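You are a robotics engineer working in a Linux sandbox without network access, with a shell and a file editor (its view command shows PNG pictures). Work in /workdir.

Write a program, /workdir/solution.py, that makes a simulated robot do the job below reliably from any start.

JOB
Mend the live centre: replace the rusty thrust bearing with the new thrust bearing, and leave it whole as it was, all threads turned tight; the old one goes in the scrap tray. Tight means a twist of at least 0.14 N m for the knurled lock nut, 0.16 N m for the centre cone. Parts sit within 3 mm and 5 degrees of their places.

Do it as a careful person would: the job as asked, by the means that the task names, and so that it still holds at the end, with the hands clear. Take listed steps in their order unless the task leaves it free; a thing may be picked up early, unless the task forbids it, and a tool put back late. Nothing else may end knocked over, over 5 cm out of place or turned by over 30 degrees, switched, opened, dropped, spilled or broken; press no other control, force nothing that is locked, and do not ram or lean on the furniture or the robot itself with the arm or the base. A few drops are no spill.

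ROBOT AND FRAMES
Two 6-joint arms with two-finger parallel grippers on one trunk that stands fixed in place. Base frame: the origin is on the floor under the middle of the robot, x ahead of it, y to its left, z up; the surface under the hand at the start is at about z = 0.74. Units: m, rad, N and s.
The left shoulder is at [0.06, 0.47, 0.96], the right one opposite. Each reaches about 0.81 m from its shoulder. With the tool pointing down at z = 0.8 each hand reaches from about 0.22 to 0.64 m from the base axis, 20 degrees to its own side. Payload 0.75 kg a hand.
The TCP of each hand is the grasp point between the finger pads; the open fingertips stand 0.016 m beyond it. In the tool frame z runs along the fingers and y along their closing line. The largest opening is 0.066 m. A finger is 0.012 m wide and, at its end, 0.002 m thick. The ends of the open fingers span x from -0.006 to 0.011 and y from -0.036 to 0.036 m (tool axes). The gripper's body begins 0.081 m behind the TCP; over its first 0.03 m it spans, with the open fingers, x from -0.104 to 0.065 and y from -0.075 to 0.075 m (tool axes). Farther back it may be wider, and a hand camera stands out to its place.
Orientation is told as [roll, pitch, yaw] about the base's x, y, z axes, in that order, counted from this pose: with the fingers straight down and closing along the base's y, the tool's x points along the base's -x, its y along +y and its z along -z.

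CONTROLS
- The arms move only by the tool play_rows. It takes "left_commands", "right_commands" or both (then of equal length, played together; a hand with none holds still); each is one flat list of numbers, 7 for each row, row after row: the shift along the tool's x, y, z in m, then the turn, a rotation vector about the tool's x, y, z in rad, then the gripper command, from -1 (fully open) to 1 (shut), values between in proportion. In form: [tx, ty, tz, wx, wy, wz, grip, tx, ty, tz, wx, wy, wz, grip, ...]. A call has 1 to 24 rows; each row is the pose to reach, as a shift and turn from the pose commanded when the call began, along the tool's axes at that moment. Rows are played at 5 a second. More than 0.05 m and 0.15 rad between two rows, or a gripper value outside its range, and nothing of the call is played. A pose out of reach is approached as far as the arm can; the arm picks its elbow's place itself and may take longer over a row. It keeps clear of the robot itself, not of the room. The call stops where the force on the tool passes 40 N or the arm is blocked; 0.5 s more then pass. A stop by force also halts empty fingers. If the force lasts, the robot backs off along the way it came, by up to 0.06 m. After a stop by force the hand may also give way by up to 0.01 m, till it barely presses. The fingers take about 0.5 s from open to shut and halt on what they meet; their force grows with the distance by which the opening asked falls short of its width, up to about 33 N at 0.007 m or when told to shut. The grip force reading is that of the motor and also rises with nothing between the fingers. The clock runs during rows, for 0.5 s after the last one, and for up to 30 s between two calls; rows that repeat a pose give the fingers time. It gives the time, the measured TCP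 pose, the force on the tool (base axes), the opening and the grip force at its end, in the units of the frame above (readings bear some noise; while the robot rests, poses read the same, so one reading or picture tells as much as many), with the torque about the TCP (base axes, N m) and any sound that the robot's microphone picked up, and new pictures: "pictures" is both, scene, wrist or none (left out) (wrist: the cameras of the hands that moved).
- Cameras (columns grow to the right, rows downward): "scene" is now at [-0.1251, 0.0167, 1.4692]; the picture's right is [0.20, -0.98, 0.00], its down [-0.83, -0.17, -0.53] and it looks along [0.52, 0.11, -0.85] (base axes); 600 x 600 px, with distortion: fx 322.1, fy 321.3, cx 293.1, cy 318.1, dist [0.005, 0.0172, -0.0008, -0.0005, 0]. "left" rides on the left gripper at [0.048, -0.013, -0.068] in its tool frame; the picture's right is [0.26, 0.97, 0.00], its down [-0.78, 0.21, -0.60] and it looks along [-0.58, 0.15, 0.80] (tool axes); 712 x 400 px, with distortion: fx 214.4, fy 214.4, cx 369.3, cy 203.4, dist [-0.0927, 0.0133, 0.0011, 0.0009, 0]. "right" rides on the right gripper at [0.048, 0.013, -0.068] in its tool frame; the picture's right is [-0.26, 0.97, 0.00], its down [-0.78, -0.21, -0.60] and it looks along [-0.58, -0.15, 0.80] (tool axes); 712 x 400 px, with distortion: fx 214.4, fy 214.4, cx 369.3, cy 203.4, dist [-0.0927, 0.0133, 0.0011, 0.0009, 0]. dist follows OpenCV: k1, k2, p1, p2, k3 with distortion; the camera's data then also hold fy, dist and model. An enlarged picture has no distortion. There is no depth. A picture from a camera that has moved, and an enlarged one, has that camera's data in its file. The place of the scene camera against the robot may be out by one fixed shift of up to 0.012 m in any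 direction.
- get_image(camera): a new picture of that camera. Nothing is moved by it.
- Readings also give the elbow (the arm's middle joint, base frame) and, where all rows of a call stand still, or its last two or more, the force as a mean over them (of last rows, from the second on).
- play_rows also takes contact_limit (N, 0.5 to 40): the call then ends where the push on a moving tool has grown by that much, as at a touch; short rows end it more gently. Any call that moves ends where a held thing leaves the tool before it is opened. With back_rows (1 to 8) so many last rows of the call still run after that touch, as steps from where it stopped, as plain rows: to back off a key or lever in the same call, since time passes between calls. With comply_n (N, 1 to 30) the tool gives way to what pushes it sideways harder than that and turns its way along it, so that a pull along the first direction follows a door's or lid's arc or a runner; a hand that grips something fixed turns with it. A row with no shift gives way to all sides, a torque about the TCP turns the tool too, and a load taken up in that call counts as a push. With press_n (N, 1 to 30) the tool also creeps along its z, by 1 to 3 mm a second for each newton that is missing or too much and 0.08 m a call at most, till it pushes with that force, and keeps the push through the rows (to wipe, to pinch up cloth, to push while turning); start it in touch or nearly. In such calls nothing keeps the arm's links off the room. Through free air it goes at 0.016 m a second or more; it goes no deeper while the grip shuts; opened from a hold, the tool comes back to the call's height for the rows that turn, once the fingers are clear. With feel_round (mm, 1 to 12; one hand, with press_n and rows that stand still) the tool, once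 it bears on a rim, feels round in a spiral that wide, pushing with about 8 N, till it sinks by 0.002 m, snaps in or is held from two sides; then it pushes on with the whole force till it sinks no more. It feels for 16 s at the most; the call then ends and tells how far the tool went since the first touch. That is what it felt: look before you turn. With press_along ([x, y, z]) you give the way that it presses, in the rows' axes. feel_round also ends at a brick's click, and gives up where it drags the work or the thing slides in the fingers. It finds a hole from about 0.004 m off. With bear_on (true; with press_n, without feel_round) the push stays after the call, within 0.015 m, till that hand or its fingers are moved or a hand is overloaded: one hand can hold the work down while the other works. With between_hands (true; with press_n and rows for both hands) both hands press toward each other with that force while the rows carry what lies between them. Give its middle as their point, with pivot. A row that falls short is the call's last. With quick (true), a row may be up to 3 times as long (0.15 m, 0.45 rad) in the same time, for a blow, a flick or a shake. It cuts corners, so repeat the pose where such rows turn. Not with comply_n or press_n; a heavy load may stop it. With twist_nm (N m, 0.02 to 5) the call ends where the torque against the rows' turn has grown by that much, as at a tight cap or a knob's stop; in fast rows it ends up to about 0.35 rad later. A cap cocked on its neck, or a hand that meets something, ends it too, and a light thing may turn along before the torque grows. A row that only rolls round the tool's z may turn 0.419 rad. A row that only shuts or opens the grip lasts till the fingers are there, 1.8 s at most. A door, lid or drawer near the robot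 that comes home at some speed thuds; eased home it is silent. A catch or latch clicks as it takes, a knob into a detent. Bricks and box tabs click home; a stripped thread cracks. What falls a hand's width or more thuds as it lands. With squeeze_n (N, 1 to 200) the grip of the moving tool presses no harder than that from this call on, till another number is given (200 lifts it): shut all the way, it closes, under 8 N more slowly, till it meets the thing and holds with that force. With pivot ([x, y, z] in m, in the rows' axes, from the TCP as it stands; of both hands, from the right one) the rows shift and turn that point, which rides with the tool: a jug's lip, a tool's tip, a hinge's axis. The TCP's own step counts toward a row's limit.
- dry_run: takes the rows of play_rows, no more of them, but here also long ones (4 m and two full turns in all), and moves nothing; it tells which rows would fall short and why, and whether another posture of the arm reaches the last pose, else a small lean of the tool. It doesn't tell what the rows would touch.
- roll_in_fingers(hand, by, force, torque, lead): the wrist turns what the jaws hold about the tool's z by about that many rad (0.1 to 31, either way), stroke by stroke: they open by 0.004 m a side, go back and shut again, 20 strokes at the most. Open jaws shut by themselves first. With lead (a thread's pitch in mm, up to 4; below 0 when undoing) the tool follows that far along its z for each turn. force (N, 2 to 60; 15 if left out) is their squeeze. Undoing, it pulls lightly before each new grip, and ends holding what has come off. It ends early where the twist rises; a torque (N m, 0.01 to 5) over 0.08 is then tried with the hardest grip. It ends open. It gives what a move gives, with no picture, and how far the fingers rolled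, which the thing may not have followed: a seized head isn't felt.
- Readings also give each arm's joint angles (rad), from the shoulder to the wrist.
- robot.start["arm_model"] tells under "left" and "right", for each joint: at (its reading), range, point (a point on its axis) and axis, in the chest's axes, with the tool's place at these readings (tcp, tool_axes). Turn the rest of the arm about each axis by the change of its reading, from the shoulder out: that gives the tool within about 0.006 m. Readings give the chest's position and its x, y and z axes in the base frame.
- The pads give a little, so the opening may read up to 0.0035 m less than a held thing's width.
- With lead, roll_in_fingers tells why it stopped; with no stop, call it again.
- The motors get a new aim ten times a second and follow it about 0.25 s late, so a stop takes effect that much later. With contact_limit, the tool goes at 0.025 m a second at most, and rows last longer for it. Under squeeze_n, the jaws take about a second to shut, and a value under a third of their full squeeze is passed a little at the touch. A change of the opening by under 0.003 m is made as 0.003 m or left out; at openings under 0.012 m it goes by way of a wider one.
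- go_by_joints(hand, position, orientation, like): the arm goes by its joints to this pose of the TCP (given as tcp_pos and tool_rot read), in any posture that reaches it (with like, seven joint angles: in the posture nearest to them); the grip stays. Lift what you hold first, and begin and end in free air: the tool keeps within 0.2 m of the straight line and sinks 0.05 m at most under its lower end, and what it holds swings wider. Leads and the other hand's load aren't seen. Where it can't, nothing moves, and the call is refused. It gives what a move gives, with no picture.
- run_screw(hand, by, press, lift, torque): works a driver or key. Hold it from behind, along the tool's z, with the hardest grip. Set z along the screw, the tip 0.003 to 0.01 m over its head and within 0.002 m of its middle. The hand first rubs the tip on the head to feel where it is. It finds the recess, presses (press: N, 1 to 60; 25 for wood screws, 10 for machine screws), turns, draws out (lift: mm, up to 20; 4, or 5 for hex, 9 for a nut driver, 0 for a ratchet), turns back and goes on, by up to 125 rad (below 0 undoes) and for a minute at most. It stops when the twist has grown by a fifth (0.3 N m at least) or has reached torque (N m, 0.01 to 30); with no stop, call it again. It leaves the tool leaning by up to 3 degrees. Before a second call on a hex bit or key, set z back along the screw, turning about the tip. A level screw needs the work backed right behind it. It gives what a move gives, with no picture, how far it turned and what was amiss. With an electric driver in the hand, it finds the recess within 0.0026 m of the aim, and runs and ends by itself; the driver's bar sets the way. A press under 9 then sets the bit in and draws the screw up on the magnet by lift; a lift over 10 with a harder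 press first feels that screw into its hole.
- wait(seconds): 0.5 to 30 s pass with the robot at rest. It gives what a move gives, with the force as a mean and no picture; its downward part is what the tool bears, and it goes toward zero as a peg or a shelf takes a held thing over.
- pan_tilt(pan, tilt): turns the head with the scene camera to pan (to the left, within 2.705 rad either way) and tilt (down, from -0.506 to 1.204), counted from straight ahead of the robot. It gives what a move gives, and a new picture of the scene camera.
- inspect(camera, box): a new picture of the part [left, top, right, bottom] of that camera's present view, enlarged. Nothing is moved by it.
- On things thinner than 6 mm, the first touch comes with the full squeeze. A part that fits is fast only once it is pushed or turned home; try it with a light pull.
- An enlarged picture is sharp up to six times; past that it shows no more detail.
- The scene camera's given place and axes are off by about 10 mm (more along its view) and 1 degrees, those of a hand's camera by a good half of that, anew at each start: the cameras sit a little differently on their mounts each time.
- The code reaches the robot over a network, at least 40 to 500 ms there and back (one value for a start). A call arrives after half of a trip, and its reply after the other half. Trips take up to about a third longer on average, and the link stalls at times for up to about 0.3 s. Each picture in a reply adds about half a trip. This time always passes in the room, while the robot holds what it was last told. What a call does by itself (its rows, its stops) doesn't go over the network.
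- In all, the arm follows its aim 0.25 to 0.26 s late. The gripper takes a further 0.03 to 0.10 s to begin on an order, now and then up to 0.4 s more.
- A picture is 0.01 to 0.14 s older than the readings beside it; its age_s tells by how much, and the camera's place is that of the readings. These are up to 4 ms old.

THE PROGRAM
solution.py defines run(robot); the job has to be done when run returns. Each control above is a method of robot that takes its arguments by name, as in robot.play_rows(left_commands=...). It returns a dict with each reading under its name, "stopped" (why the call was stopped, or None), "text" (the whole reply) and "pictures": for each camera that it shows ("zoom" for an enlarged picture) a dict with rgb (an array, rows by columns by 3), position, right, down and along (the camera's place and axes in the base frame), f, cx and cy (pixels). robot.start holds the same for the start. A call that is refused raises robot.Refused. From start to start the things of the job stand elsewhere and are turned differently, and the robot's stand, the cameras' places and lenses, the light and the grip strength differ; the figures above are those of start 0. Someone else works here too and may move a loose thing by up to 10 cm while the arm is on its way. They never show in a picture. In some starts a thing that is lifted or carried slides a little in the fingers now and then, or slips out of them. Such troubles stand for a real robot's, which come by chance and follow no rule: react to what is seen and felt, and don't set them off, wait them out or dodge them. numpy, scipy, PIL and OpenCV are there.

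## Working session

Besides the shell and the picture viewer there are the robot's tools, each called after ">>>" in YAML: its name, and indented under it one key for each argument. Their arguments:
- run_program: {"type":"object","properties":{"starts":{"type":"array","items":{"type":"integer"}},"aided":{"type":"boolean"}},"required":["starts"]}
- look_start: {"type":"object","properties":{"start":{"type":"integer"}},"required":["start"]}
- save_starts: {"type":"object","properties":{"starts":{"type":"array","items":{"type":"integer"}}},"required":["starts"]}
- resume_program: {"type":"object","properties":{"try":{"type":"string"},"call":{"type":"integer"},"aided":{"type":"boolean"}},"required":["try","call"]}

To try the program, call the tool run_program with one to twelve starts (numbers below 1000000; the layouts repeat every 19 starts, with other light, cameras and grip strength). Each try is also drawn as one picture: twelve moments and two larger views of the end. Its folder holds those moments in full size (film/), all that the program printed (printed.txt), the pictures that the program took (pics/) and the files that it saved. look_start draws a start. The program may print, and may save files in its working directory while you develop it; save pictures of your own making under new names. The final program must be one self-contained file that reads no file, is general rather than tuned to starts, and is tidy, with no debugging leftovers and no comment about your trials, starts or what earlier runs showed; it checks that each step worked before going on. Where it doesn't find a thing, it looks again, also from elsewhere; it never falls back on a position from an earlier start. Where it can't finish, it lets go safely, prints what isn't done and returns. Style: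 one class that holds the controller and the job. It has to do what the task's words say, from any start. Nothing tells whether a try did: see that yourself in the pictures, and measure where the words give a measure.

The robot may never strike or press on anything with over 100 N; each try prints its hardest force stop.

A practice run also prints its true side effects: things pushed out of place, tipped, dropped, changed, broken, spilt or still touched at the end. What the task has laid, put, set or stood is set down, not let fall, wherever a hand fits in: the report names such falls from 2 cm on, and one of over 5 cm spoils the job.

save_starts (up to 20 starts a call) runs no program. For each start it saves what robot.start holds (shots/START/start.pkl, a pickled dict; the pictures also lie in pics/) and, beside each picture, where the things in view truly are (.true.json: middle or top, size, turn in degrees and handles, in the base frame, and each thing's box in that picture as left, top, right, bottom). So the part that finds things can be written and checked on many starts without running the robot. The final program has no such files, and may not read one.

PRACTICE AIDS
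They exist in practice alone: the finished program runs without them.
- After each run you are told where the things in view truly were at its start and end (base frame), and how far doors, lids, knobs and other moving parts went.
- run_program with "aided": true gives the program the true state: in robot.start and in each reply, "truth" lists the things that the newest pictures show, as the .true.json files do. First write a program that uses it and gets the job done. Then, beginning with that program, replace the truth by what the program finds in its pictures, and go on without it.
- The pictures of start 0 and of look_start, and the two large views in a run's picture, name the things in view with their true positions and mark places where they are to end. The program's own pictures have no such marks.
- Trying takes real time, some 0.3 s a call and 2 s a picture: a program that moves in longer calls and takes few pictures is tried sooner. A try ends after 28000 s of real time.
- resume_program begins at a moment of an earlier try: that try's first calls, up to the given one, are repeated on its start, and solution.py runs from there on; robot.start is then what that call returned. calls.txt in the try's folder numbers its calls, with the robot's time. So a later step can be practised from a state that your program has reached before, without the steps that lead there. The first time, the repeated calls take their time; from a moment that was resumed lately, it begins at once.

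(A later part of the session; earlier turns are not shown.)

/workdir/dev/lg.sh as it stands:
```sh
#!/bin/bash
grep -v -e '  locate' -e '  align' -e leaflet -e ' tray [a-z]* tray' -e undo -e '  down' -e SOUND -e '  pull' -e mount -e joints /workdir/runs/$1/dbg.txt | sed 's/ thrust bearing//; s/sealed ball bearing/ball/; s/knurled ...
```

```bash
cd /workdir; sed -n 1040,1330p dev/core.py
```

```text
            error = max(np.linalg.norm(twist[:2]), abs(twist[2]) - 0.0005, np.linalg.norm(twist[3:5]) / 25)
            if error < tolerance + 0.00017 * attempt:
                return
            self.hop('left', twist)
        raise RuntimeError('the hand could not be brought into line with the spindle')

    # ------------------------------------------------------------------ planning

    def tilt(self, part):
        return self.tilts.get(part, NO_TILT)

    def bodies(self, without=None):
        """Points on the spindle, on the leaflet and on each part but one."""
        base = TABLE + BLOCK_SIZE[2]
        bodies = [self.on_axis(base) + cylinder(0.021, NEW.seat - base), self.on_axis(base) + cylinder(0.007, SPINDLE_TOP - base)]
        bodies += [apply(lying(part, place, self.tilt(part)), cylinder(part.radius, part.height))
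                   for part, place in self.places.items() if part is not without]
        if self.leaflet is not None:
            shares = grid(np.linspace(0, 1, 36), np.linspace(0, 1, 26))
            bodies.append(apply(self.leaflet, LEAFLET[0] + shares @ (LEAFLET[[1, 3]] - LEAFLET[0])))
        return bodies

    def obstacles(self, without):
        """Points on all that stands on the bench, but for one part, and on the edge of the robot's own deck."""
        points = self.bodies(without) + [apply(self.plate, box_walls(size)) for size in (PLATE_SIZE, BLOCK_SIZE)]
        points += [apply(pose, box_walls(tray.size)) for tray, pose in self.trays.items()]
        points.append(DECK_EDGE + grid([0, -0.03], np.arange(-0.4, 0.75, 0.01), [0, -0.02, -0.04]))
        return np.concatenate(points)

    def plan(self, hand, part, spots, leans, margin=0.018, tilt=NO_TILT):
        """The best way for a hand to be at a part on one of the spots (pairs of cost and place), or None.

        A tilted part is gripped near its level diameter, with a lean that lets the hand set it upright. One that can only
        be laid on its side is laid with its top toward the shoulder, where the next grip can lean the most.
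        """
        obstacles = self.obstacles(part)
        skews = {yaw: abs(turn(tilt)[:, 2] @ turn(UP * yaw)[:, 1]) for yaw in np.arange(48) * np.pi / 24}
        usual = self.held.lean if self.holds(hand) else 0
        best = None
        for base, place, lean in sorted(((cost + abs(lean - usual), place, lean) for cost, place in spots for lean in leans),
                                        key=lambda option: option[0]):
            if best and base > best.cost:
                break
            near = obstacles[apart(obstacles, place) < 0.22]
            for yaw in (yaw for yaw in skews if skews[yaw] < 0.65 - 5 * part.height * np.sin(np.linalg.norm(tilt))):
                tool = self.carry_pose(place, yaw, lean) if self.holds(hand) else grasp_pose(part, place, yaw, lean, tilt=tilt)
                roll, bend, twist = wrist_joints(hand, tool)
                cost = base + 0.05 * abs(twist) + 0.2 * abs(roll) + 4 * skews[yaw]
                if self.holds(hand):
                    cost += (abs(lean - usual) > 1) * (1 + (tool @ self.held.pose)[:3, 2] @ turn(UP * self.yaw_at(hand, place))[:, 0])
                else:
                    cost += 3.5 * max(abs(righting_lean(part, tilt, yaw, lean)) - 1.0, 0)
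                cost += sum(0.6 for way in self.misses if apart(way.place, place) < 0.02 and np.cos(way.yaw - yaw) > 0.8)
                easy = 0.23 < stretch(hand, tool) < REACH and abs(roll) < 1.5 and 0.35 < bend < 2.05 and abs(twist) < 2.62
                if easy and not (best and best.cost < cost):
                    gap = clearance(tool, 2 * part.radius + margin, near)
                    cost += 30 * max(0.022 - gap, 0)
                    if gap > 0.002 and not (best and best.cost < cost):
                        best = SimpleNamespace(hand=hand, part=part, place=place, tilt=tilt, yaw=yaw, lean=lean,
                                               margin=margin, cost=cost, gap=gap)
        return best

    def plan_pick(self, hand, part, leans):
        """The way to take a part up: by the hand and with one of the leans if there is room, or else in any way."""
        place, tilt = self.resting(self.where(part)), self.tilt(part)
        way = None if tilt.any() else self.plan(hand, part, [(0, place)], leans)
        if way and way.gap > 0.005:
            return way
        for margin, rise in ((0.018, 0), (0.01, 0), (0.01, 0.003)):
            ways = [way for arm in SHOULDERS if (way := self.plan(arm, part, [(0, place + UP * rise)], LEANS, margin, tilt))]
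            if ways:
                return min(ways, key=lambda way: way.cost + 0.15 * (way.hand != hand))
        self.misses.append(SimpleNamespace(place=place, yaw=np.nan))
        self.lose(part)
        raise RuntimeError(f'there is no way to reach the {part.name}')

    def free_spots(self, part, places, room):
        """Those of the places that have room round them."""
        obstacles = self.obstacles(part)
        return [place for place in places if apart(obstacles, place).min() > part.radius + room]

    def tray_spots(self, tray, part):
        if tray not in self.trays:
            return []
        reach = np.array(tray.size[:2]) / 2 - tray.inset
        places = apply(self.trays[tray], grid(*[np.linspace(-half, half, tray.rows) for half in reach], [TRAY_FLOOR - TABLE]))
        return self.free_spots(part, places, 0.014)

    def plan_standing(self, spots):
        """The way to set the held part down: upright, else so that it rocks upright, else on its side or its head."""
        part, lean = self.held.part, self.held.lean
        tilts = np.abs(LEANS - lean)
        for leans in ([lean], LEANS[tilts < 0.6 * np.arctan(2 * part.radius / part.height)],
                      LEANS[np.abs(tilts - np.pi / 2) < 0.11], LEANS[tilts > np.pi - 0.11]):
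            if way := self.plan(self.held.hand, part, spots, leans):
                return way
        return None

    def plan_resting(self):
        """Where to put the held part by: on the parts tray, the tall cone at the back, or else on the bare table."""
        part = self.held.part
        spots = [((-1 if part is CONE else 0.5) * place[:2].sum(), place) for place in self.tray_spots(PARTS_TRAY, part)]
        return self.plan_standing(spots + [(1.2, place) for place in self.free_spots(part, self.bare_spots, 0.03)])

    def plan_handover(self, taker):
        """Where to put the held part for a hand to take it up again upright."""
        part = self.held.part
        obstacles = self.obstacles(part)
        places = self.free_spots(part, self.bare_spots, 0.02) + self.tray_spots(PARTS_TRAY, part)
        return self.plan_standing([(8 * max(apart(place, SHOULDERS[taker]) - 0.53, 0)
                                    + 8 * max(0.08 - apart(obstacles, place).min(), 0), place) for place in places])

    def plan_scrapping(self, part, hands):
        """Where, and with which of the hands, to lay a part in the scrap tray."""
        spots = [(8 * apart(place, self.trays[SCRAP_TRAY][:3, 3]), place) for place in self.tray_spots(SCRAP_TRAY, part)]
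        ways = [way for hand in hands if (way := self.plan(hand, part, spots, LEANS[np.abs(LEANS) < 0.55], margin=0.01))]
        return min(ways, key=lambda way: way.cost + 0.5 * (way.hand == 'right'), default=None)

    # ------------------------------------------------------------------ handling parts

    def holds(self, hand):
        return self.held is not None and self.held.hand == hand

    def held_place(self):
        return apply(self.tool(self.held.hand), self.held.pose[:3, 3])

    def carry_pose(self, place, yaw, lean=None):
        """The tool's pose that holds the part at a place: upright, or else as it is with the tool at the given lean."""
        heading = turn(UP * yaw)
        tilt = NO_TILT if lean is None else heading @ [0, self.held.lean - lean, 0]
        return lying(self.held.part, place, tilt) @ frame(axes=heading) @ inverse(self.held.pose)

    def heading(self, hand):
        """The tool's yaw."""
        return bearing((0, 0), self.tool(hand)[:3, 1]) - np.pi / 2

    def grasp(self, hand, part, lean, squeeze=200):
        """Shut the fingers; tells whether they then hold something as wide as the part."""
        self.set_opening(hand, 0, squeeze)
        self.dbg('  grasp', part.name, self.opening(hand), part=part)
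        if not -0.004 < self.opening(hand) - 2 * part.radius < 0.0015:
            self.set_opening(hand, 2 * part.radius + 0.018)
            return False
        tilt = self.tilts.pop(part, NO_TILT)
        middle = apply(inverse(self.tool(hand)), self.places.pop(part) + UP * middle_height(part, tilt)) * [1, 0, 1]
        righting = righting_lean(part, tilt, self.heading(hand), lean)
        pose = frame(middle, upright(UP, 0, righting)[:3, :3].T) @ frame(-UP * part.height / 2)
        self.held = SimpleNamespace(hand=hand, part=part, lean=righting, pose=pose)
        self.misses = []
        self.upset.discard(part)
        return True

    def release(self, margin=0.018):
        hand, part = self.held.hand, self.held.part
        self.places[part], self.held = place_and_tilt(part, self.tool(hand) @ self.held.pose)[0], None
        self.set_opening(hand, 2 * part.radius + margin)

    def measure_hold(self):
        """Look how the part now sits in the fingers; gives how far it has moved there."""
        hand, part, before = self.held.hand, self.held.part, self.held.pose
        size = [2 * part.radius + 0.016] * 2 + [body_height(part) + 0.008]
        view = self.look(hand, apply(self.tool(hand) @ before, box_corners(size) - UP * 0.004))
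        view.pose = self.mount(hand)
        stem = self.stem(self.held_place())
        pose, score = fit_part(view, part, before, [0.006, 0.0005, 0.008, 0, 0, 0], stem)
        tipped, better = fit_part(view, part, pose, [0.003, 0, 0.003, 0, 0.25, 0], stem)
        self.dbg('  hold', part.name, (pose[:3, 3] * 1e3).round(1), round(score, 2), (tipped[:3, 3] * 1e3).round(1), round(better, 2), 'tip %.1f' % np.degrees(turn_vector(tipped[:3, :3] @ before[:3, :3].T)[1]), part=part, at=self.tool(hand) @ pose)
        if better > score + 0.04:
            pose, score = tipped, better
        if score > FAIR_FIT:
            self.held.pose = pose
        return np.linalg.norm(self.held.pose[:2, 3] - before[:2, 3])

    def pick(self, way):
        """Take a part up from the bench, steering by the hand's camera, unless a close look calls for another way."""
        hand, part = way.hand, way.part
        self.dbg('pick', way.hand, part.name, way.place, way.tilt, 'yaw %.2f lean %.1f gap %.3f cost %.2f margin %.3f' % (way.yaw, way.lean, way.gap, way.cost, way.margin))
        self.places[part], yaw = self.resting(way.place), way.yaw
        rise = way.place[2] - self.places[part][2]
        above = 0.035 if way.tilt.any() else max(0.035, part.height - part.hold + 0.03)

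        def pose_over(height):
            return grasp_pose(part, self.places[part] + UP * (rise + height), yaw, way.lean, tilt=self.tilt(part))

        self.make_ready(hand)
        self.set_opening(hand, 2 * part.radius + way.margin)
        self.travel(hand, pose_over(above))
        if not self.see(hand, part, self.places[part], [0.02, 0.02, 0.006]):
            self.misses.append(way)
            self.lose(part)
            raise RuntimeError(f'the {part.name} is not where it was')
        planned, seen = turn(way.tilt)[:, 2], turn(self.tilt(part))[:, 2]
        if apart(self.places[part], way.place) > 0.012 or (planned @ seen if part.thread else abs(planned @ seen)) < 0.95:
            return
        if abs(seen[2]) < 0.8:
            yaw += wrapped(bearing((0, 0), seen) - bearing((0, 0), planned), np.pi)
        self.upset.discard(part)
        self.hop(hand, self.offset(hand, self.within_reach(hand, pose_over(above))))
        self.move(hand, pose_over(0.004), step=0.008)
        for attempt in range(6):
            self.see(hand, part, self.places[part], [0.006, 0.006, 0.004])
            twist = self.offset(hand, pose_over(0))
            self.dbg('  pick', (twist[:3] * 1e3).round(1), np.degrees(twist[3:]).round(1))
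            if np.abs(twist[:3]).max() < 0.001 + 0.0003 * attempt:
                break
            self.hop(hand, twist)
        if not self.grasp(hand, part, way.lean):
            self.misses.append(way)
            self.lose(part)
            raise RuntimeError(f'the fingers missed the {part.name}')
        self.move(hand, raised(self.tool(hand), 0.02 + 0.002 * part.weight), step=0.006)
        self.measure_hold()

    def check_tray(self, hand, tray, place):
        """Make sure, by its colour, that the tray is still there all round the place."""
        view = self.look(hand, apply(self.trays[tray], box_corners(tray.size)), margin=20)
        pixels = np.argwhere(ndimage.binary_opening(self.tint(view, tray.tint) > 1, iterations=2))[:, ::-1]
        rim = project(view, place + circle(0.022))
        if len(pixels) < 100 or any(cv2.pointPolygonTest(cv2.convexHull(pixels.astype(np.float32)), tuple(point), False) < 0
                                    for point in rim):
            raise RuntimeError(f'the {tray.name} is not where it was')

    def put_down(self, way):
        """Lower the held part till it touches, let it go and see that it lies there."""
        if not way:
            raise RuntimeError('there is no free place within reach')
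        hand, part = way.hand, way.part
        self.dbg('put', way.hand, part.name, way.place, 'yaw %.2f lean %.1f gap %.3f cost %.2f' % (way.yaw, way.lean, way.gap, way.cost))
        goal = self.carry_pose(way.place, way.yaw, way.lean)
        self.travel(hand, raised(goal, 0.045))
        for tray, pose in self.trays.items():
            if within(pose, tray.size, way.place):
                self.check_tray(hand, tray, way.place)
        self.hop(hand, self.offset(hand, self.within_reach(hand, raised(goal, 0.035))))
        for push in (4, 5, 6, 7, 8):
            touched = self.move(hand, raised(goal, -0.014), step=0.004, contact_limit=push)
            height = -self.offset(hand, goal)[2]
            self.dbg('  down', touched, round(height, 4), part=part)
            if height < 0.001 * (push + 1):
                break
        else:
            raise RuntimeError(f'the {part.name} met something on its way down')
        if abs(way.lean - self.held.lean) > 0.15:
            self.upset.add(part)
        self.release(0.01)
        self.move(hand, raised(self.tool(hand), 0.025), step=0.008)
        if not self.see(hand, part, self.resting(self.places[part]), [0.02, 0.02, 0.004]):
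            self.lose(part)
        elif not self.tilt(part).any():
            self.upset.discard(part)

    def take(self, hand, part, leans=SMALL_LEANS):
        """Get a part into a hand with one of the leans; what lies tilted or far off is first set upright within reach."""
        for _ in range(7):
            if self.held:
                self.put_down(self.plan_handover(hand))
            self.pick(self.plan_pick(hand, part, leans))
            if self.holds(hand) and np.isclose(leans, self.held.lean).any():
                return
        raise RuntimeError(f'the {part.name} could not be brought within reach')

    # ------------------------------------------------------------------ work at the spindle

    def spindle_leans(self, part):
        """The leans with which the left arm is long enough to hold a part over the spindle."""
        over = self.on_axis(SPINDLE_TOP + 0.006)
        poses = {lean: grasp_pose(part, over, self.yaw_at('left', over), lean) for lean in SMALL_LEANS}
        return [lean for lean in poses if stretch('left', poses[lean]) < REACH - 0.01] or [0.3]

    def spindle_pose(self, part, twist, lean):
        """The left tool's pose for gripping a part on the spindle; a threaded one is gripped on the tool's axis."""
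        place = self.on_axis(self.places[part][2])
        return grasp_pose(part, place, self.yaw_at('left', place, twist), lean, 0.0005 if part.thread else 0.003)

    def reach_down(self, part, twist, lean=0):
        """Lower the open fingers round a part on the spindle."""
        self.make_ready('left')
        goal = self.spindle_pose(part, twist, lean)
        over = raised(goal, self.travel_height() - goal[2, 3])
        self.travel('left', over)
        self.set_opening('left', 2 * part.radius + 0.02)
        self.align(over, 0.002)
        self.move('left', raised(goal, 0.002), step=0.01)

    def grasp_on_spindle(self, part, twist, lean=0, squeeze=200):
        for extra in (0, 0.0015, 0.003):
            self.align(raised(self.spindle_pose(part, twist, lean), extra), 0.001)
            if self.grasp('left', part, lean, squeeze):
                return
        raise RuntimeError(f'the fingers missed the {part.name} on the spindle')
```

```bash
cd /workdir; sed -n 1330,1560p dev/core.py
```

```text
    def comes_away(self):
        """Pull lightly on the held part; tells whether it followed."""
        start = self.tool('left')[2, 3]
        pull = np.r_[(0.013 + 0.0008 * self.held.part.weight) * UP, 0, 0, 0]
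        self.shift('left', pull, step=0.006)
        self.dbg('  pull', round(self.tool('left')[2, 3] - start, 4), self.state['left_force'][2], part=self.held.part)
        if self.tool('left')[2, 3] > start + 0.011 or -self.state['left_force'][2] < 11 + 0.5 * self.held.part.weight:
            return True
        self.play_twists('left', [-pull])
        return False

    def unscrew(self, part):
        """Turn a part off its thread, stroke by stroke; it ends in the fingers."""
        height = self.places[part][2]
        gain = PITCH * WRIST_TURN / np.pi
        stopped, limit = height > part.seat + part.thread - gain, LOOSENING
        self.reach_down(part, -WRIST_TURN)
        for _ in range(int(part.thread / gain) + 7):
            self.grasp_on_spindle(part, -WRIST_TURN)
            if stopped and self.comes_away():
                return
            start = self.wrist_angle('left')
            stopped = self.spin('left', start - WRIST_TURN, rise=gain, pace=0.35, twist_nm=limit)
            height += PITCH * (self.wrist_angle('left') - start) / (2 * np.pi)
            limit = LOOSENING if stopped else LOOSENING / 2
            self.dbg('  undo', stopped, round(height, 4), part=part)
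            if height > part.seat + part.thread - 0.0005 and self.comes_away():
                return
            self.release()
            self.places[part] = self.on_axis(min(height, part.seat + part.thread))
            self.spin('left', self.wrist_angle('left') + WRIST_TURN)
        raise RuntimeError(f'the {part.name} does not come loose')

    def lift_off(self, part):
        """Take the topmost part off the spindle; it ends in the left hand."""
        lean = self.spindle_leans(part)[0]
        if part.thread:
            self.unscrew(part)
        if part is CONE and lean:
            self.push_down()
            self.release()
        if not self.held:
            self.reach_down(part, 0, lean)
            self.grasp_on_spindle(part, 0, lean)
        for height in (NUT.seat + 0.004, SPINDLE_TOP + 0.014, SPINDLE_TOP + 0.014):
            missing = height - self.held_place()[2]
            if missing > 0.005:
                self.move('left', raised(self.tool('left'), missing), step=0.008)
                if -self.state['left_force'][2] > 24:
                    raise RuntimeError(f'the {part.name} sticks on the spindle')
        self.measure_hold()

    def push_down(self):
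        """Lower the held part along the spindle; tells whether it reached its seat or the start of its thread."""
        part = self.held.part
        rest, yaw = part.seat + part.thread, self.heading('left')
        for push in (5, 6, 8, 10, 12):
            self.move('left', self.carry_pose(self.on_axis(rest - 0.006), yaw), step=0.004, contact_limit=push)
            self.locate('left')
            self.measure_hold()
            height = self.held_place()[2]
            self.dbg('  pushed', push, round(height, 4), part=part)
            if not rest + 0.002 < height < SPINDLE_TOP - 0.003:
                break
        return height <= rest + 0.002

    def slip_on(self, part):
        """Bring the held part over the spindle, lower it and let it go."""
        yaw = self.yaw_at('left', self.plate[:3, 3])
        self.travel('left', self.carry_pose(self.on_axis(SPINDLE_TOP + 0.014), yaw))
        for _ in range(4):
            self.measure_hold()
            self.align(self.carry_pose(self.on_axis(SPINDLE_TOP + 0.006), yaw))
            if self.measure_hold() < 0.001:
                if self.push_down():
                    self.release()
                    self.places[part] = self.on_axis(part.seat + part.thread)
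                    return
                self.rise('left')
        raise RuntimeError(f'the {part.name} does not go onto the spindle')

    def twist_on_tool(self):
        """The torque against a clockwise turn of the left tool."""
        return -np.dot(self.state['left_ft_torque'], self.reading['left'][:3, 2])

    def tighten(self, idle):
        """Turn on in small steps with the hardest grip; tells whether the twist rose well over what is asked."""
        asked = self.held.part.tight
        self.set_opening('left', 0)
        twists = [0, 0]
        while len(twists) < 42 and self.wrist_angle('left') > -WRIST_TURN - 0.2:
            self.play_rows('left', [[0, 0, 0, 0, 0, 0.02]] * 2)
            twists.append(self.twist_on_tool() - idle)
            if np.mean(twists[-3:]) > 1.75 * asked:
                self.dbg('  tighten', round(idle, 2), np.round(twists, 2))
                return True
        self.dbg('  tighten NOT', round(idle, 2), np.round(twists, 2))
        return len(twists) > 30 and np.convolve(twists, np.ones(8) / 8).max() > 1.25 * asked

    def screw_down(self, part):
        """Run a part down its thread, stroke by stroke, and tighten it."""
        gain = PITCH * WRIST_TURN / np.pi
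        idle = [0.03]
        for _ in range(int(part.thread / gain) + 7):
            self.spin('left', self.wrist_angle('left') - WRIST_TURN)
            height = self.places[part][2]
            self.grasp_on_spindle(part, WRIST_TURN, squeeze=0.33 / part.radius)
            self.shift('left', np.r_[-0.002 * UP, 0, 0, 0])
            stopped = self.spin('left', self.wrist_angle('left') + WRIST_TURN - 0.1, -gain, pace=0.35, twist_nm=0.1)
            self.dbg('  stroke', stopped, round(self.twist_on_tool(), 2), self.wrist_angle('left'), part=part)
            tight = False
            if stopped:
                place = self.look_at_spindle(part)
                seated = (height if place is None else place[2]) < part.seat + SEATED
                tight = seated and self.tighten(np.median(idle))
            else:
                idle.append(self.twist_on_tool())
                height -= gain
            self.release()
            self.places[part] = self.on_axis(max(height, part.seat))
            if tight:
                return
        raise RuntimeError(f'the {part.name} does not come tight')

    # ------------------------------------------------------------------ the job

    def prepare(self):
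        """Find the live centre and all round it."""
        self.lenses['scene'].update(self.call('pan_tilt', pan=0.2, tilt=0.92)['pictures']['scene'], rgb=None)
        if not any(self.find_plate(view) for view in self.lookouts()):
            raise RuntimeError('the live centre was not found')
        self.make_ready('left')
        self.places = {part: self.on_axis(part.seat) for part in (RUSTY, SPACER, BALL, NUT, CONE)}
        self.survey()
        self.where(NEW)
        self.first_view = next(self.lookouts())

    def take_off(self, part):
        self.where(part)
        if self.on_spindle(part):
            self.lift_off(part)
            self.put_down(self.plan_resting())

    def scrap(self, part):
        self.where(part)
        if self.on_spindle(part):
            self.lift_off(part)
        for _ in range(3):
            inside = not self.held and within(self.trays[SCRAP_TRAY], SCRAP_TRAY.size, self.where(part))
            if inside and (part not in self.upset or len(self.misses) > 1):
                return
            way = self.plan_scrapping(part, SHOULDERS)
            if way and not self.holds(way.hand):
                self.take(way.hand, part)
                way = self.plan_scrapping(part, [way.hand])
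            self.put_down(way)
        raise RuntimeError(f'the {part.name} is not in the scrap tray')

    def fit(self, part):
        height = self.where(part)[2]
        if not self.on_spindle(part):
            self.take('left', part, self.spindle_leans(part))
            self.slip_on(part)
        elif height > part.seat + part.thread + SEATED:
            self.reach_down(part, 0)
            self.grasp_on_spindle(part, 0)
            self.slip_on(part)
        elif part.thread:
            self.reach_down(part, WRIST_TURN)
        if part.thread:
            self.screw_down(part)
        if not self.search_spindle(part) or self.places[part][2] > part.seat + SEATED:
            raise RuntimeError(f'the {part.name} is not seen on its seat')
        self.places[part] = self.on_axis(part.seat)

    def let_go(self):
        """Leave what is held in a safe place: on the spindle if it is on it, or else on the bench."""
        if self.held and self.stem(self.held_place()) > 0.004:
            self.push_down()
            self.release()
        if self.held:
            self.survey()
            self.put_down(self.plan_resting())

    def recover(self, part):
        """After a failed step: free the hands, and look where the part and all else now are."""
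        self.let_go()
        if self.on_spindle(part):
            self.search_spindle(part)
        self.survey()

    def persist(self, step, part):
        for attempt in range(7):
            try:
                self.dbg('STEP', step.__name__, part.name, attempt)
                if attempt:
                    self.recover(part)
                return step(part)
            except RuntimeError as trouble:
                print(f'Trouble: {trouble}.')
        raise RuntimeError('the step failed again and again')

    def mend(self):
        steps = [(self.take_off, part) for part in (CONE, NUT, BALL, SPACER)] + [(self.scrap, RUSTY)]
        steps += [(self.fit, part) for part in (NEW, SPACER, BALL, NUT, CONE)]
        try:
            self.prepare()
            while steps:
                self.persist(*steps[0])
                steps.pop(0)
        except RuntimeError as trouble:
            print(f'Stopped: {trouble}. Not done:', ', '.join(f'{step.__name__} {part.name}' for step, part in steps))
        try:
            self.let_go()
            for hand in SHOULDERS:
                self.park(hand)
        except RuntimeError as trouble:
            print(f'The hands could not be cleared: {trouble}.')


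def run(robot):
    LiveCentreRepair(robot).mend()
```

```bash
cd /workdir; for s in 67 72 78 77; do echo "=== $s"; cat runs/034_start$s/printed.txt | cut -c1-200; dev/lg.sh 034_start$s | grep -n -e tighten -e stroke -e STEP -e -i -e Trouble -e grasp | tail -45 | cut -c1-190; done | head -150
```

```text
=== 67
653 Trouble: the knurled lock nut slipped out of the fingers.
39:265 grasp spacer 0.0213 TRUE z 0.8380 tilt 0
43:276 STEP scrap rusty 0 t 402 real 382
44:295 grasp rusty 0.0302 TRUE z 0.8235 tilt 0
60:345 grasp rusty 0.0302 TRUE z 0.7415 tilt 0
64:357 STEP fit new 0 t 529 real 488
79:379 grasp new 0.0303 TRUE z 0.7405 tilt 1
91:410 grasp new 0.0302 TRUE z 0.7405 tilt 0
102:443 STEP fit spacer 0 t 657 real 584
109:455 grasp spacer 0.0213 TRUE z 0.7440 tilt 0
122:491 STEP fit ball 0 t 715 real 648
131:505 grasp ball 0.03 TRUE z 0.7445 tilt 0
138:531 STEP fit nut 0 t 766 real 714
147:545 grasp nut 0.0257 TRUE z 0.7445 tilt 0
153:569 grasp nut 0.026 TRUE z 0.8725 tilt 0
154:571 stroke False 0.04 -2.641 TRUE z 0.8715 tilt 0
155:579 grasp nut 0.0255 TRUE z 0.8715 tilt 0
156:581 stroke False -0.01 -2.634 TRUE z 0.8695 tilt 0
157:586 grasp nut 0.0257 TRUE z 0.8695 tilt 0
158:588 stroke False 0.02 -2.641 TRUE z 0.8685 tilt 0
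159:600 grasp nut 0.026 TRUE z 0.8685 tilt 0
160:602 stroke False 0.02 -2.634 TRUE z 0.8675 tilt 0
161:612 grasp nut 0.0257 TRUE z 0.8675 tilt 0
162:614 stroke False 0.02 -2.637 TRUE z 0.8665 tilt 0
163:624 grasp nut 0.0256 TRUE z 0.8665 tilt 0
164:626 stroke False 0.03 -2.637 TRUE z 0.8645 tilt 0
165:634 grasp nut 0.026 TRUE z 0.8645 tilt 0
166:636 stroke False 0.05 -2.639 TRUE z 0.8635 tilt 0
167:648 grasp nut 0.0257 TRUE z 0.8635 tilt 0
168:650 stroke True -0.11 2.534 TRUE z 0.8635 tilt 0
171:653 PRINT Trouble: the nut slipped out of the fingers.
172:653 STEP fit nut 1 t 950 real 881
176:679 grasp nut 0.0254 TRUE z 0.8635 tilt 0
177:681 stroke True -0.18 2.756 TRUE z 0.8635 tilt 0
179:690 tighten 0.03 [ 0. 0. -0.04 0.09 0.19 0.22 0.29 0.35] 
181:698 STEP fit cone 0 t 1000 real 920
190:713 grasp cone 0.0415 TRUE z 0.7440 tilt 0
198:740 grasp cone 0.0417 TRUE z 0.8180 tilt 0
199:742 stroke False 0.07 -2.641 TRUE z 0.8170 tilt 0
200:754 grasp cone 0.0404 TRUE z 0.8170 tilt 0
201:756 stroke False 0.03 -2.644 TRUE z 0.8150 tilt 0
202:761 grasp cone 0.0415 TRUE z 0.8150 tilt 0
203:763 stroke False 0.04 -2.63 TRUE z 0.8140 tilt 0
204:771 grasp cone 0.0417 TRUE z 0.8140 tilt 0
205:773 stroke True -0.21 0.152 TRUE z 0.8130 tilt 0
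207:791 tighten 0.04 [ 0. 0. -0.04 0.04 0.18 0.19 0.19 0.24 0.23 0.22 0.24 0.26 0.23 0.25 0.29 0.28 0.31] 
=== 72
529 Trouble: the knurled lock nut slipped out of the fingers.
582 Trouble: the knurled lock nut slipped out of the fingers.
51:262 STEP fit new 0 t 485 real 407
58:277 grasp new 0.0309 TRUE z 0.7405 tilt 0
65:300 STEP fit spacer 0 t 556 real 464
72:312 grasp spacer 0.0213 TRUE z 0.7400 tilt 0
79:335 STEP fit ball 0 t 612 real 512
86:347 grasp ball 0.0302 TRUE z 0.7445 tilt 0
93:366 STEP fit nut 0 t 659 real 547
100:378 grasp nut 0.026 TRUE z 0.7445 tilt 0
106:400 grasp nut 0.0257 TRUE z 0.8725 tilt 0
107:402 stroke False 0.09 -2.634 TRUE z 0.8715 tilt 0
108:412 grasp nut 0.0257 TRUE z 0.8715 tilt 0
109:414 stroke False 0.0 -2.646 TRUE z 0.8695 tilt 0
110:424 grasp nut 0.026 TRUE z 0.8695 tilt 0
111:426 stroke False 0.07 -2.632 TRUE z 0.8685 tilt 0
112:436 grasp nut 0.026 TRUE z 0.8685 tilt 0
113:438 stroke False 0.1 -2.641 TRUE z 0.8675 tilt 0
114:448 grasp nut 0.0255 TRUE z 0.8675 tilt 0
115:450 stroke False 0.06 -2.642 TRUE z 0.8665 tilt 0
116:460 grasp nut 0.026 TRUE z 0.8665 tilt 0
117:462 stroke False 0.02 -2.639 TRUE z 0.8645 tilt 0
118:472 grasp nut 0.026 TRUE z 0.8645 tilt 0
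119:474 stroke True 0.01 -2.616 TRUE z 0.8635 tilt 0
121:496 tighten NOT 0.06 [0. 0. 0.07 0.08 0.11 0.1 0.11 0.16 0.19 0.16 0.22 0.2 0.16 0.21 0.21 0.21 0.19 0.24 0.22 0.21 0.18] 
122:500 grasp nut 0.026 TRUE z 0.8635 tilt 0
123:502 stroke True -0.22 2.485 TRUE z 0.8635 tilt 0
126:529 PRINT Trouble: the nut slipped out of the fingers.
127:529 STEP fit nut 1 t 929 real 783
131:552 grasp nut 0.026 TRUE z 0.8635 tilt 0
132:554 stroke True -0.26 2.492 TRUE z 0.8635 tilt 0
135:582 PRINT Trouble: the nut slipped out of the fingers.
136:582 STEP fit nut 2 t 1001 real 846
140:607 grasp nut 0.026 TRUE z 0.8635 tilt 0
141:609 stroke True -0.29 2.496 TRUE z 0.8635 tilt 0
143:629 tighten 0.03 [ 0. 0. -0.28 -0.04 -0.07 -0.05 -0. 0.01 0.08 0.03 0.02 0.08 0.15 0.14 0.08 0.18 0.21 0.24 0.31] 
145:636 STEP fit cone 0 t 1074 real 899
152:649 grasp cone 0.0416 TRUE z 0.7440 tilt 0
158:674 grasp cone 0.0411 TRUE z 0.8180 tilt 0
159:676 stroke False -0.0 -2.653 TRUE z 0.8170 tilt 0
160:686 grasp cone 0.0411 TRUE z 0.8170 tilt 0
161:688 stroke False 0.02 -2.642 TRUE z 0.8150 tilt 0
162:696 grasp cone 0.0416 TRUE z 0.8150 tilt 0
163:698 stroke False -0.01 -2.648 TRUE z 0.8140 tilt 0
164:708 grasp cone 0.0416 TRUE z 0.8140 tilt 0
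165:710 stroke True -0.19 -0.082 TRUE z 0.8130 tilt 0
167:725 tighten 0.01 [ 0. 0. -0.06 0.06 0.17 0.16 0.21 0.21 0.21 0.23 0.27 0.24 0.31 0.3 ] 
=== 78
271 Trouble: the rusty thrust bearing is not where it was.
478 Trouble: the knurled lock nut slipped out of the fingers.
729 Trouble: the knurled lock nut slipped out of the fingers.
99:369 grasp new 0.0304 TRUE z 0.7405 tilt 0
108:392 STEP fit spacer 0 t 597 real 537
115:404 grasp spacer 0.0214 TRUE z 0.7440 tilt 0
124:430 STEP fit ball 0 t 644 real 575
131:442 grasp ball 0.0307 TRUE z 0.7445 tilt 0
138:461 STEP fit nut 0 t 683 real 620
147:475 grasp nut 0.0257 TRUE z 0.7445 tilt 0
150:478 PRINT Trouble: the nut slipped out of the fingers.
151:478 STEP fit nut 1 t 709 real 645
166:505 grasp nut 0.0257 TRUE z 0.7445 tilt 180
180:546 grasp nut 0.026 TRUE z 0.7475 tilt 90
192:573 grasp nut 0.0257 TRUE z 0.7465 tilt 90
204:607 grasp nut 0.0254 TRUE z 0.7405 tilt 0
210:633 grasp nut 0.0254 TRUE z 0.8725 tilt 0
211:635 stroke False 0.05 -2.642 TRUE z 0.8715 tilt 0
212:640 grasp nut 0.026 TRUE z 0.8715 tilt 0
213:642 stroke False 0.04 -2.637 TRUE z 0.8695 tilt 0
214:647 grasp nut 0.026 TRUE z 0.8695 tilt 0
215:649 stroke False 0.03 -2.641 TRUE z 0.8685 tilt 0
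216:659 grasp nut 0.0254 TRUE z 0.8685 tilt 0
217:661 stroke False 0.04 -2.644 TRUE z 0.8675 tilt 0
218:666 grasp nut 0.0257 TRUE z 0.8675 tilt 0
219:668 stroke False 0.01 -2.639 TRUE z 0.8665 tilt 0
220:673 grasp nut 0.0257 TRUE z 0.8665 tilt 0
221:675 stroke False 0.02 -2.642 TRUE z 0.8645 tilt 0
222:687 grasp nut 0.026 TRUE z 0.8645 tilt 0
223:689 stroke False 0.04 -2.639 TRUE z 0.8635 tilt 0
224:694 grasp nut 0.026 TRUE z 0.8635 tilt 0
225:696 stroke True -0.15 1.957 TRUE z 0.8635 tilt 0
228:729 PRINT Trouble: the nut slipped out of the fingers.
229:729 STEP fit nut 2 t 1115 real 992
233:760 grasp nut 0.026 TRUE z 0.8635 tilt 0
234:762 stroke True -0.22 2.436 TRUE z 0.8635 tilt 0
236:772 tighten 0.03 [ 0. 0. -0.18 0.03 0.16 0.22 0.22 0.29 0.33] 
238:779 STEP fit cone 0 t 1171 real 1032
247:794 grasp cone 0.0418 TRUE z 0.7440 tilt 0
257:827 grasp cone 0.0403 TRUE z 0.8180 tilt 0
258:829 stroke False 0.04 -2.648 TRUE z 0.8170 tilt 0
259:834 grasp cone 0.0415 TRUE z 0.8170 tilt 0
260:836 stroke False 0.04 -2.644 TRUE z 0.8150 tilt 0
261:846 grasp cone 0.0418 TRUE z 0.8150 tilt 0
262:848 stroke False 0.03 -2.642 TRUE z 0.8140 tilt 0
263:853 grasp cone 0.0418 TRUE z 0.8140 tilt 0
264:855 stroke True -0.06 0.072 TRUE z 0.8130 tilt 0
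266:882 tighten 0.03 [ 0. 0. -0.06 0.11 0.08 0.11 0.13 0.11 0.12 0.16 0.14 0.18 0.19 0.18 0.22 0.23 0.17 0.23 0.27 0.28 0.26 0.28 0.26 0.29 0.29 0.28] 
=== 77
340 Trouble: the fingers missed the knurled lock nut.
26:143 STEP take_off ball 0 t 226 real 225
27:156 grasp ball 0.0306 TRUE z 0.8525 tilt 1
31:167 STEP take_off spacer 0 t 261 real 250
32:180 grasp spacer 0.0216 TRUE z 0.8380 tilt 0
```

```bash
cd /workdir; cat dev/hooks.py; cat dev/calls.py
```

```text
# ---- dev only
import pickle, time, traceback
np.set_printoptions(precision=4, suppress=True, linewidth=200)
PARTS = {p.name: p for p in (NEW, RUSTY, SPACER, BALL, NUT, CONE)}; TRAYS = {t.name: t for t in (PARTS_TRAY, SCRAP_TRAY)}
def pack(j):
    d = {k: v for k, v in j.__dict__.items() if k not in ('robot', 'state', 'dbg', 'first_view')}
    d['tilts'] = {p.name: v for p, v in j.tilts.items()}; d['misses'] = [dict(place=w.place, yaw=w.yaw) for w in j.misses]; d['upset'] = [p.name for p in j.upset]
    d['places'] = {p.name: v for p, v in j.places.items()}; d['trays'] = {t.name: v for t, v in j.trays.items()}
    d['held'] = j.held and dict(j.held.__dict__, part=j.held.part.name)
    return d
def unpack_job(d):
    j = LiveCentreRepair.__new__(LiveCentreRepair); j.__dict__.update(d)
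    j.places = {PARTS[k]: v for k, v in d.get('places', {}).items()}; j.trays = {TRAYS[k]: v for k, v in d.get('trays', {}).items()}
    j.held = d.get('held') and SimpleNamespace(**dict(d['held'], part=PARTS[d['held']['part']]))
    j.upset = {PARTS[k] for k in d.get('upset', [])}; j.tilts = {PARTS[k]: v for k, v in d.get('tilts', {}).items()}; j.misses = [SimpleNamespace(**w) for w in d.get('misses', [])]; j.first_view = d.get('first_view') and SimpleNamespace(**d['first_view'])
    return j
class Tap:
    def __init__(s, robot):
        s._r = robot; s.start = robot.start; s.Refused = robot.Refused; s.log = []; s.n = 0; s.truth = {}; s.job = None; s.seen = {}
        s.rec('start', {}, robot.start)
    def rec(s, name, kw, r):
        d = {k: v for k, v in r.items() if k not in ('pictures', 'text')}
        d['cams'] = {c: {k: v for k, v in p.items() if k != 'rgb'} for c, p in (r.get('pictures') or {}).items()}
        if s.job is not None:
            d['job'] = pickle.loads(pickle.dumps(pack(s.job)))
            if s.log and 'job' in s.log[-1][3]:
                for k in ('model', 'lenses', 'nominal_mount', 'white'): d['job'][k] = s.log[-1][3]['job'][k] if s.n > 12 and len(s.log) > 12 else d['job'][k]
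        s.log.append((s.n, name, kw, d))
        for t in r.get('truth') or []:
            if 'centre' in t: s.truth[t['name']] = t; s.seen[t['name']] = s.n
        for l in (r.get('text') or '').split('\n'):
            if any(w in l.lower() for w in ('sound', 'heard', 'thud', 'crack', 'click', 'micro')): s.say('SOUND', l[:100])
    def say(s, *a):
        s.out = getattr(s, 'out', None) or open('dbg.txt', 'w'); print(s.n, *a, file=s.out, flush=True)
    def save(s):
        pickle.dump(s.log, open('log.pkl', 'wb'))
    def __getattr__(s, name):
        if name == 'out': raise AttributeError
        def f(**kw):
            r = getattr(s._r, name)(**kw); s.n += 1; s.rec(name, kw, r)
            if r.get('stopped') and 'asked' not in r['stopped']: s.say(name, 'STOPPED', str(r['stopped'])[:110])
            return r
        return f
def dbg(j, *a, part=None, at=None):
    tap = j.robot; extra = ''
    if not isinstance(tap, Tap): return print(*a)
    name = part and part.name.replace('new ', '')
    if name in tap.truth and tap.seen.get(name, -9) >= tap.n - (0 if at is not None else 1) and 'centre cone' in tap.truth:
        t = tap.truth[name]; tap.__dict__.setdefault('axis', np.array(tap.truth['centre cone']['centre']) * [1, 1, 0] if tap.n < 150 else j.plate[:3, 3] * [1, 1, 0])
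        c = np.array(t['centre']) - tap.axis + j.plate[:3, 3] * [1, 1, 0]
        extra = 'TRUE z %.4f tilt %s' % (c[2] - part.height / 2, t['tilt'])
        if at is not None: extra += ' err %s' % ((apply(at, UP * part.height / 2) - c) * 1e3).round(1)
    if a[0] == 'STEP': extra += ' t %.0f real %.0f' % (j.state['t'], time.time() - T0)
    tap.say(*a, extra)
LiveCentreRepair.dbg = dbg
T0 = time.time()
_print = print
def main(robot, go):
    global print
    tap = Tap(robot)
    if 'SNAP' in globals():
        import base64
        d = pickle.loads(base64.b64decode(SNAP)); state = d.pop('full_state'); tap.n = d.pop('n0'); tap.truth.update(d.pop('truth0'))
        j = unpack_job(d); j.robot = tap; j.state = state; tap.log[0] = (tap.n,) + tap.log[0][1:]
        j.reading = {h: j.read_pose(h) for h in j.reading}
    else: j = LiveCentreRepair(tap)
    tap.job = j
    def print(*a, **k):
        if 'QUIET' in globals() and 'file' not in k: return tap.say('PRINT', *a)
        if 'file' not in k: tap.say('PRINT', *a); a = (tap.n,) + a
        _print(*a, **k)
    try: go(j, tap); tap.say('END t %.0f real %.0f' % (j.state['t'], time.time() - T0))
    except Exception: tap.say(traceback.format_exc()); raise
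    finally: tap.save()
def go(j, tap): j.mend()
def run(robot): main(robot, go)
#!/usr/bin/env python3
import sys,pickle,numpy as np
np.set_printoptions(precision=1,suppress=True,linewidth=200)
L=pickle.load(open(f'/workdir/runs/{sys.argv[1]}/log.pkl','rb')); a,b=int(sys.argv[2]),int(sys.argv[3])
for n,name,kw,d in L:
    if a<=n<=b and name=='play_rows':
        h='left' if 'left_commands' in kw else 'right'; c=np.reshape(kw[h+'_commands'],(-1,7))
        print(n,h[0],len(c),c[-1,:3]*1e3,np.degrees(c[-1,3:6]),'g%.1f'%c[-1,6],{k[:7]:round(v,2) for k,v in kw.items() if 'comm' not in k},'->',np.array(d[h+'_tcp_pos'])*1e3,np.degrees(d[h+'_tool_rot'][:2]),'F',np.array(d[h+'_force']),'Tz',d[h+'_ft_torque'][2],'w',d[h+'_gripper_width'],'j6',d[h+'_joint angles'][6],(d['stopped'] or '')[8:18])
```

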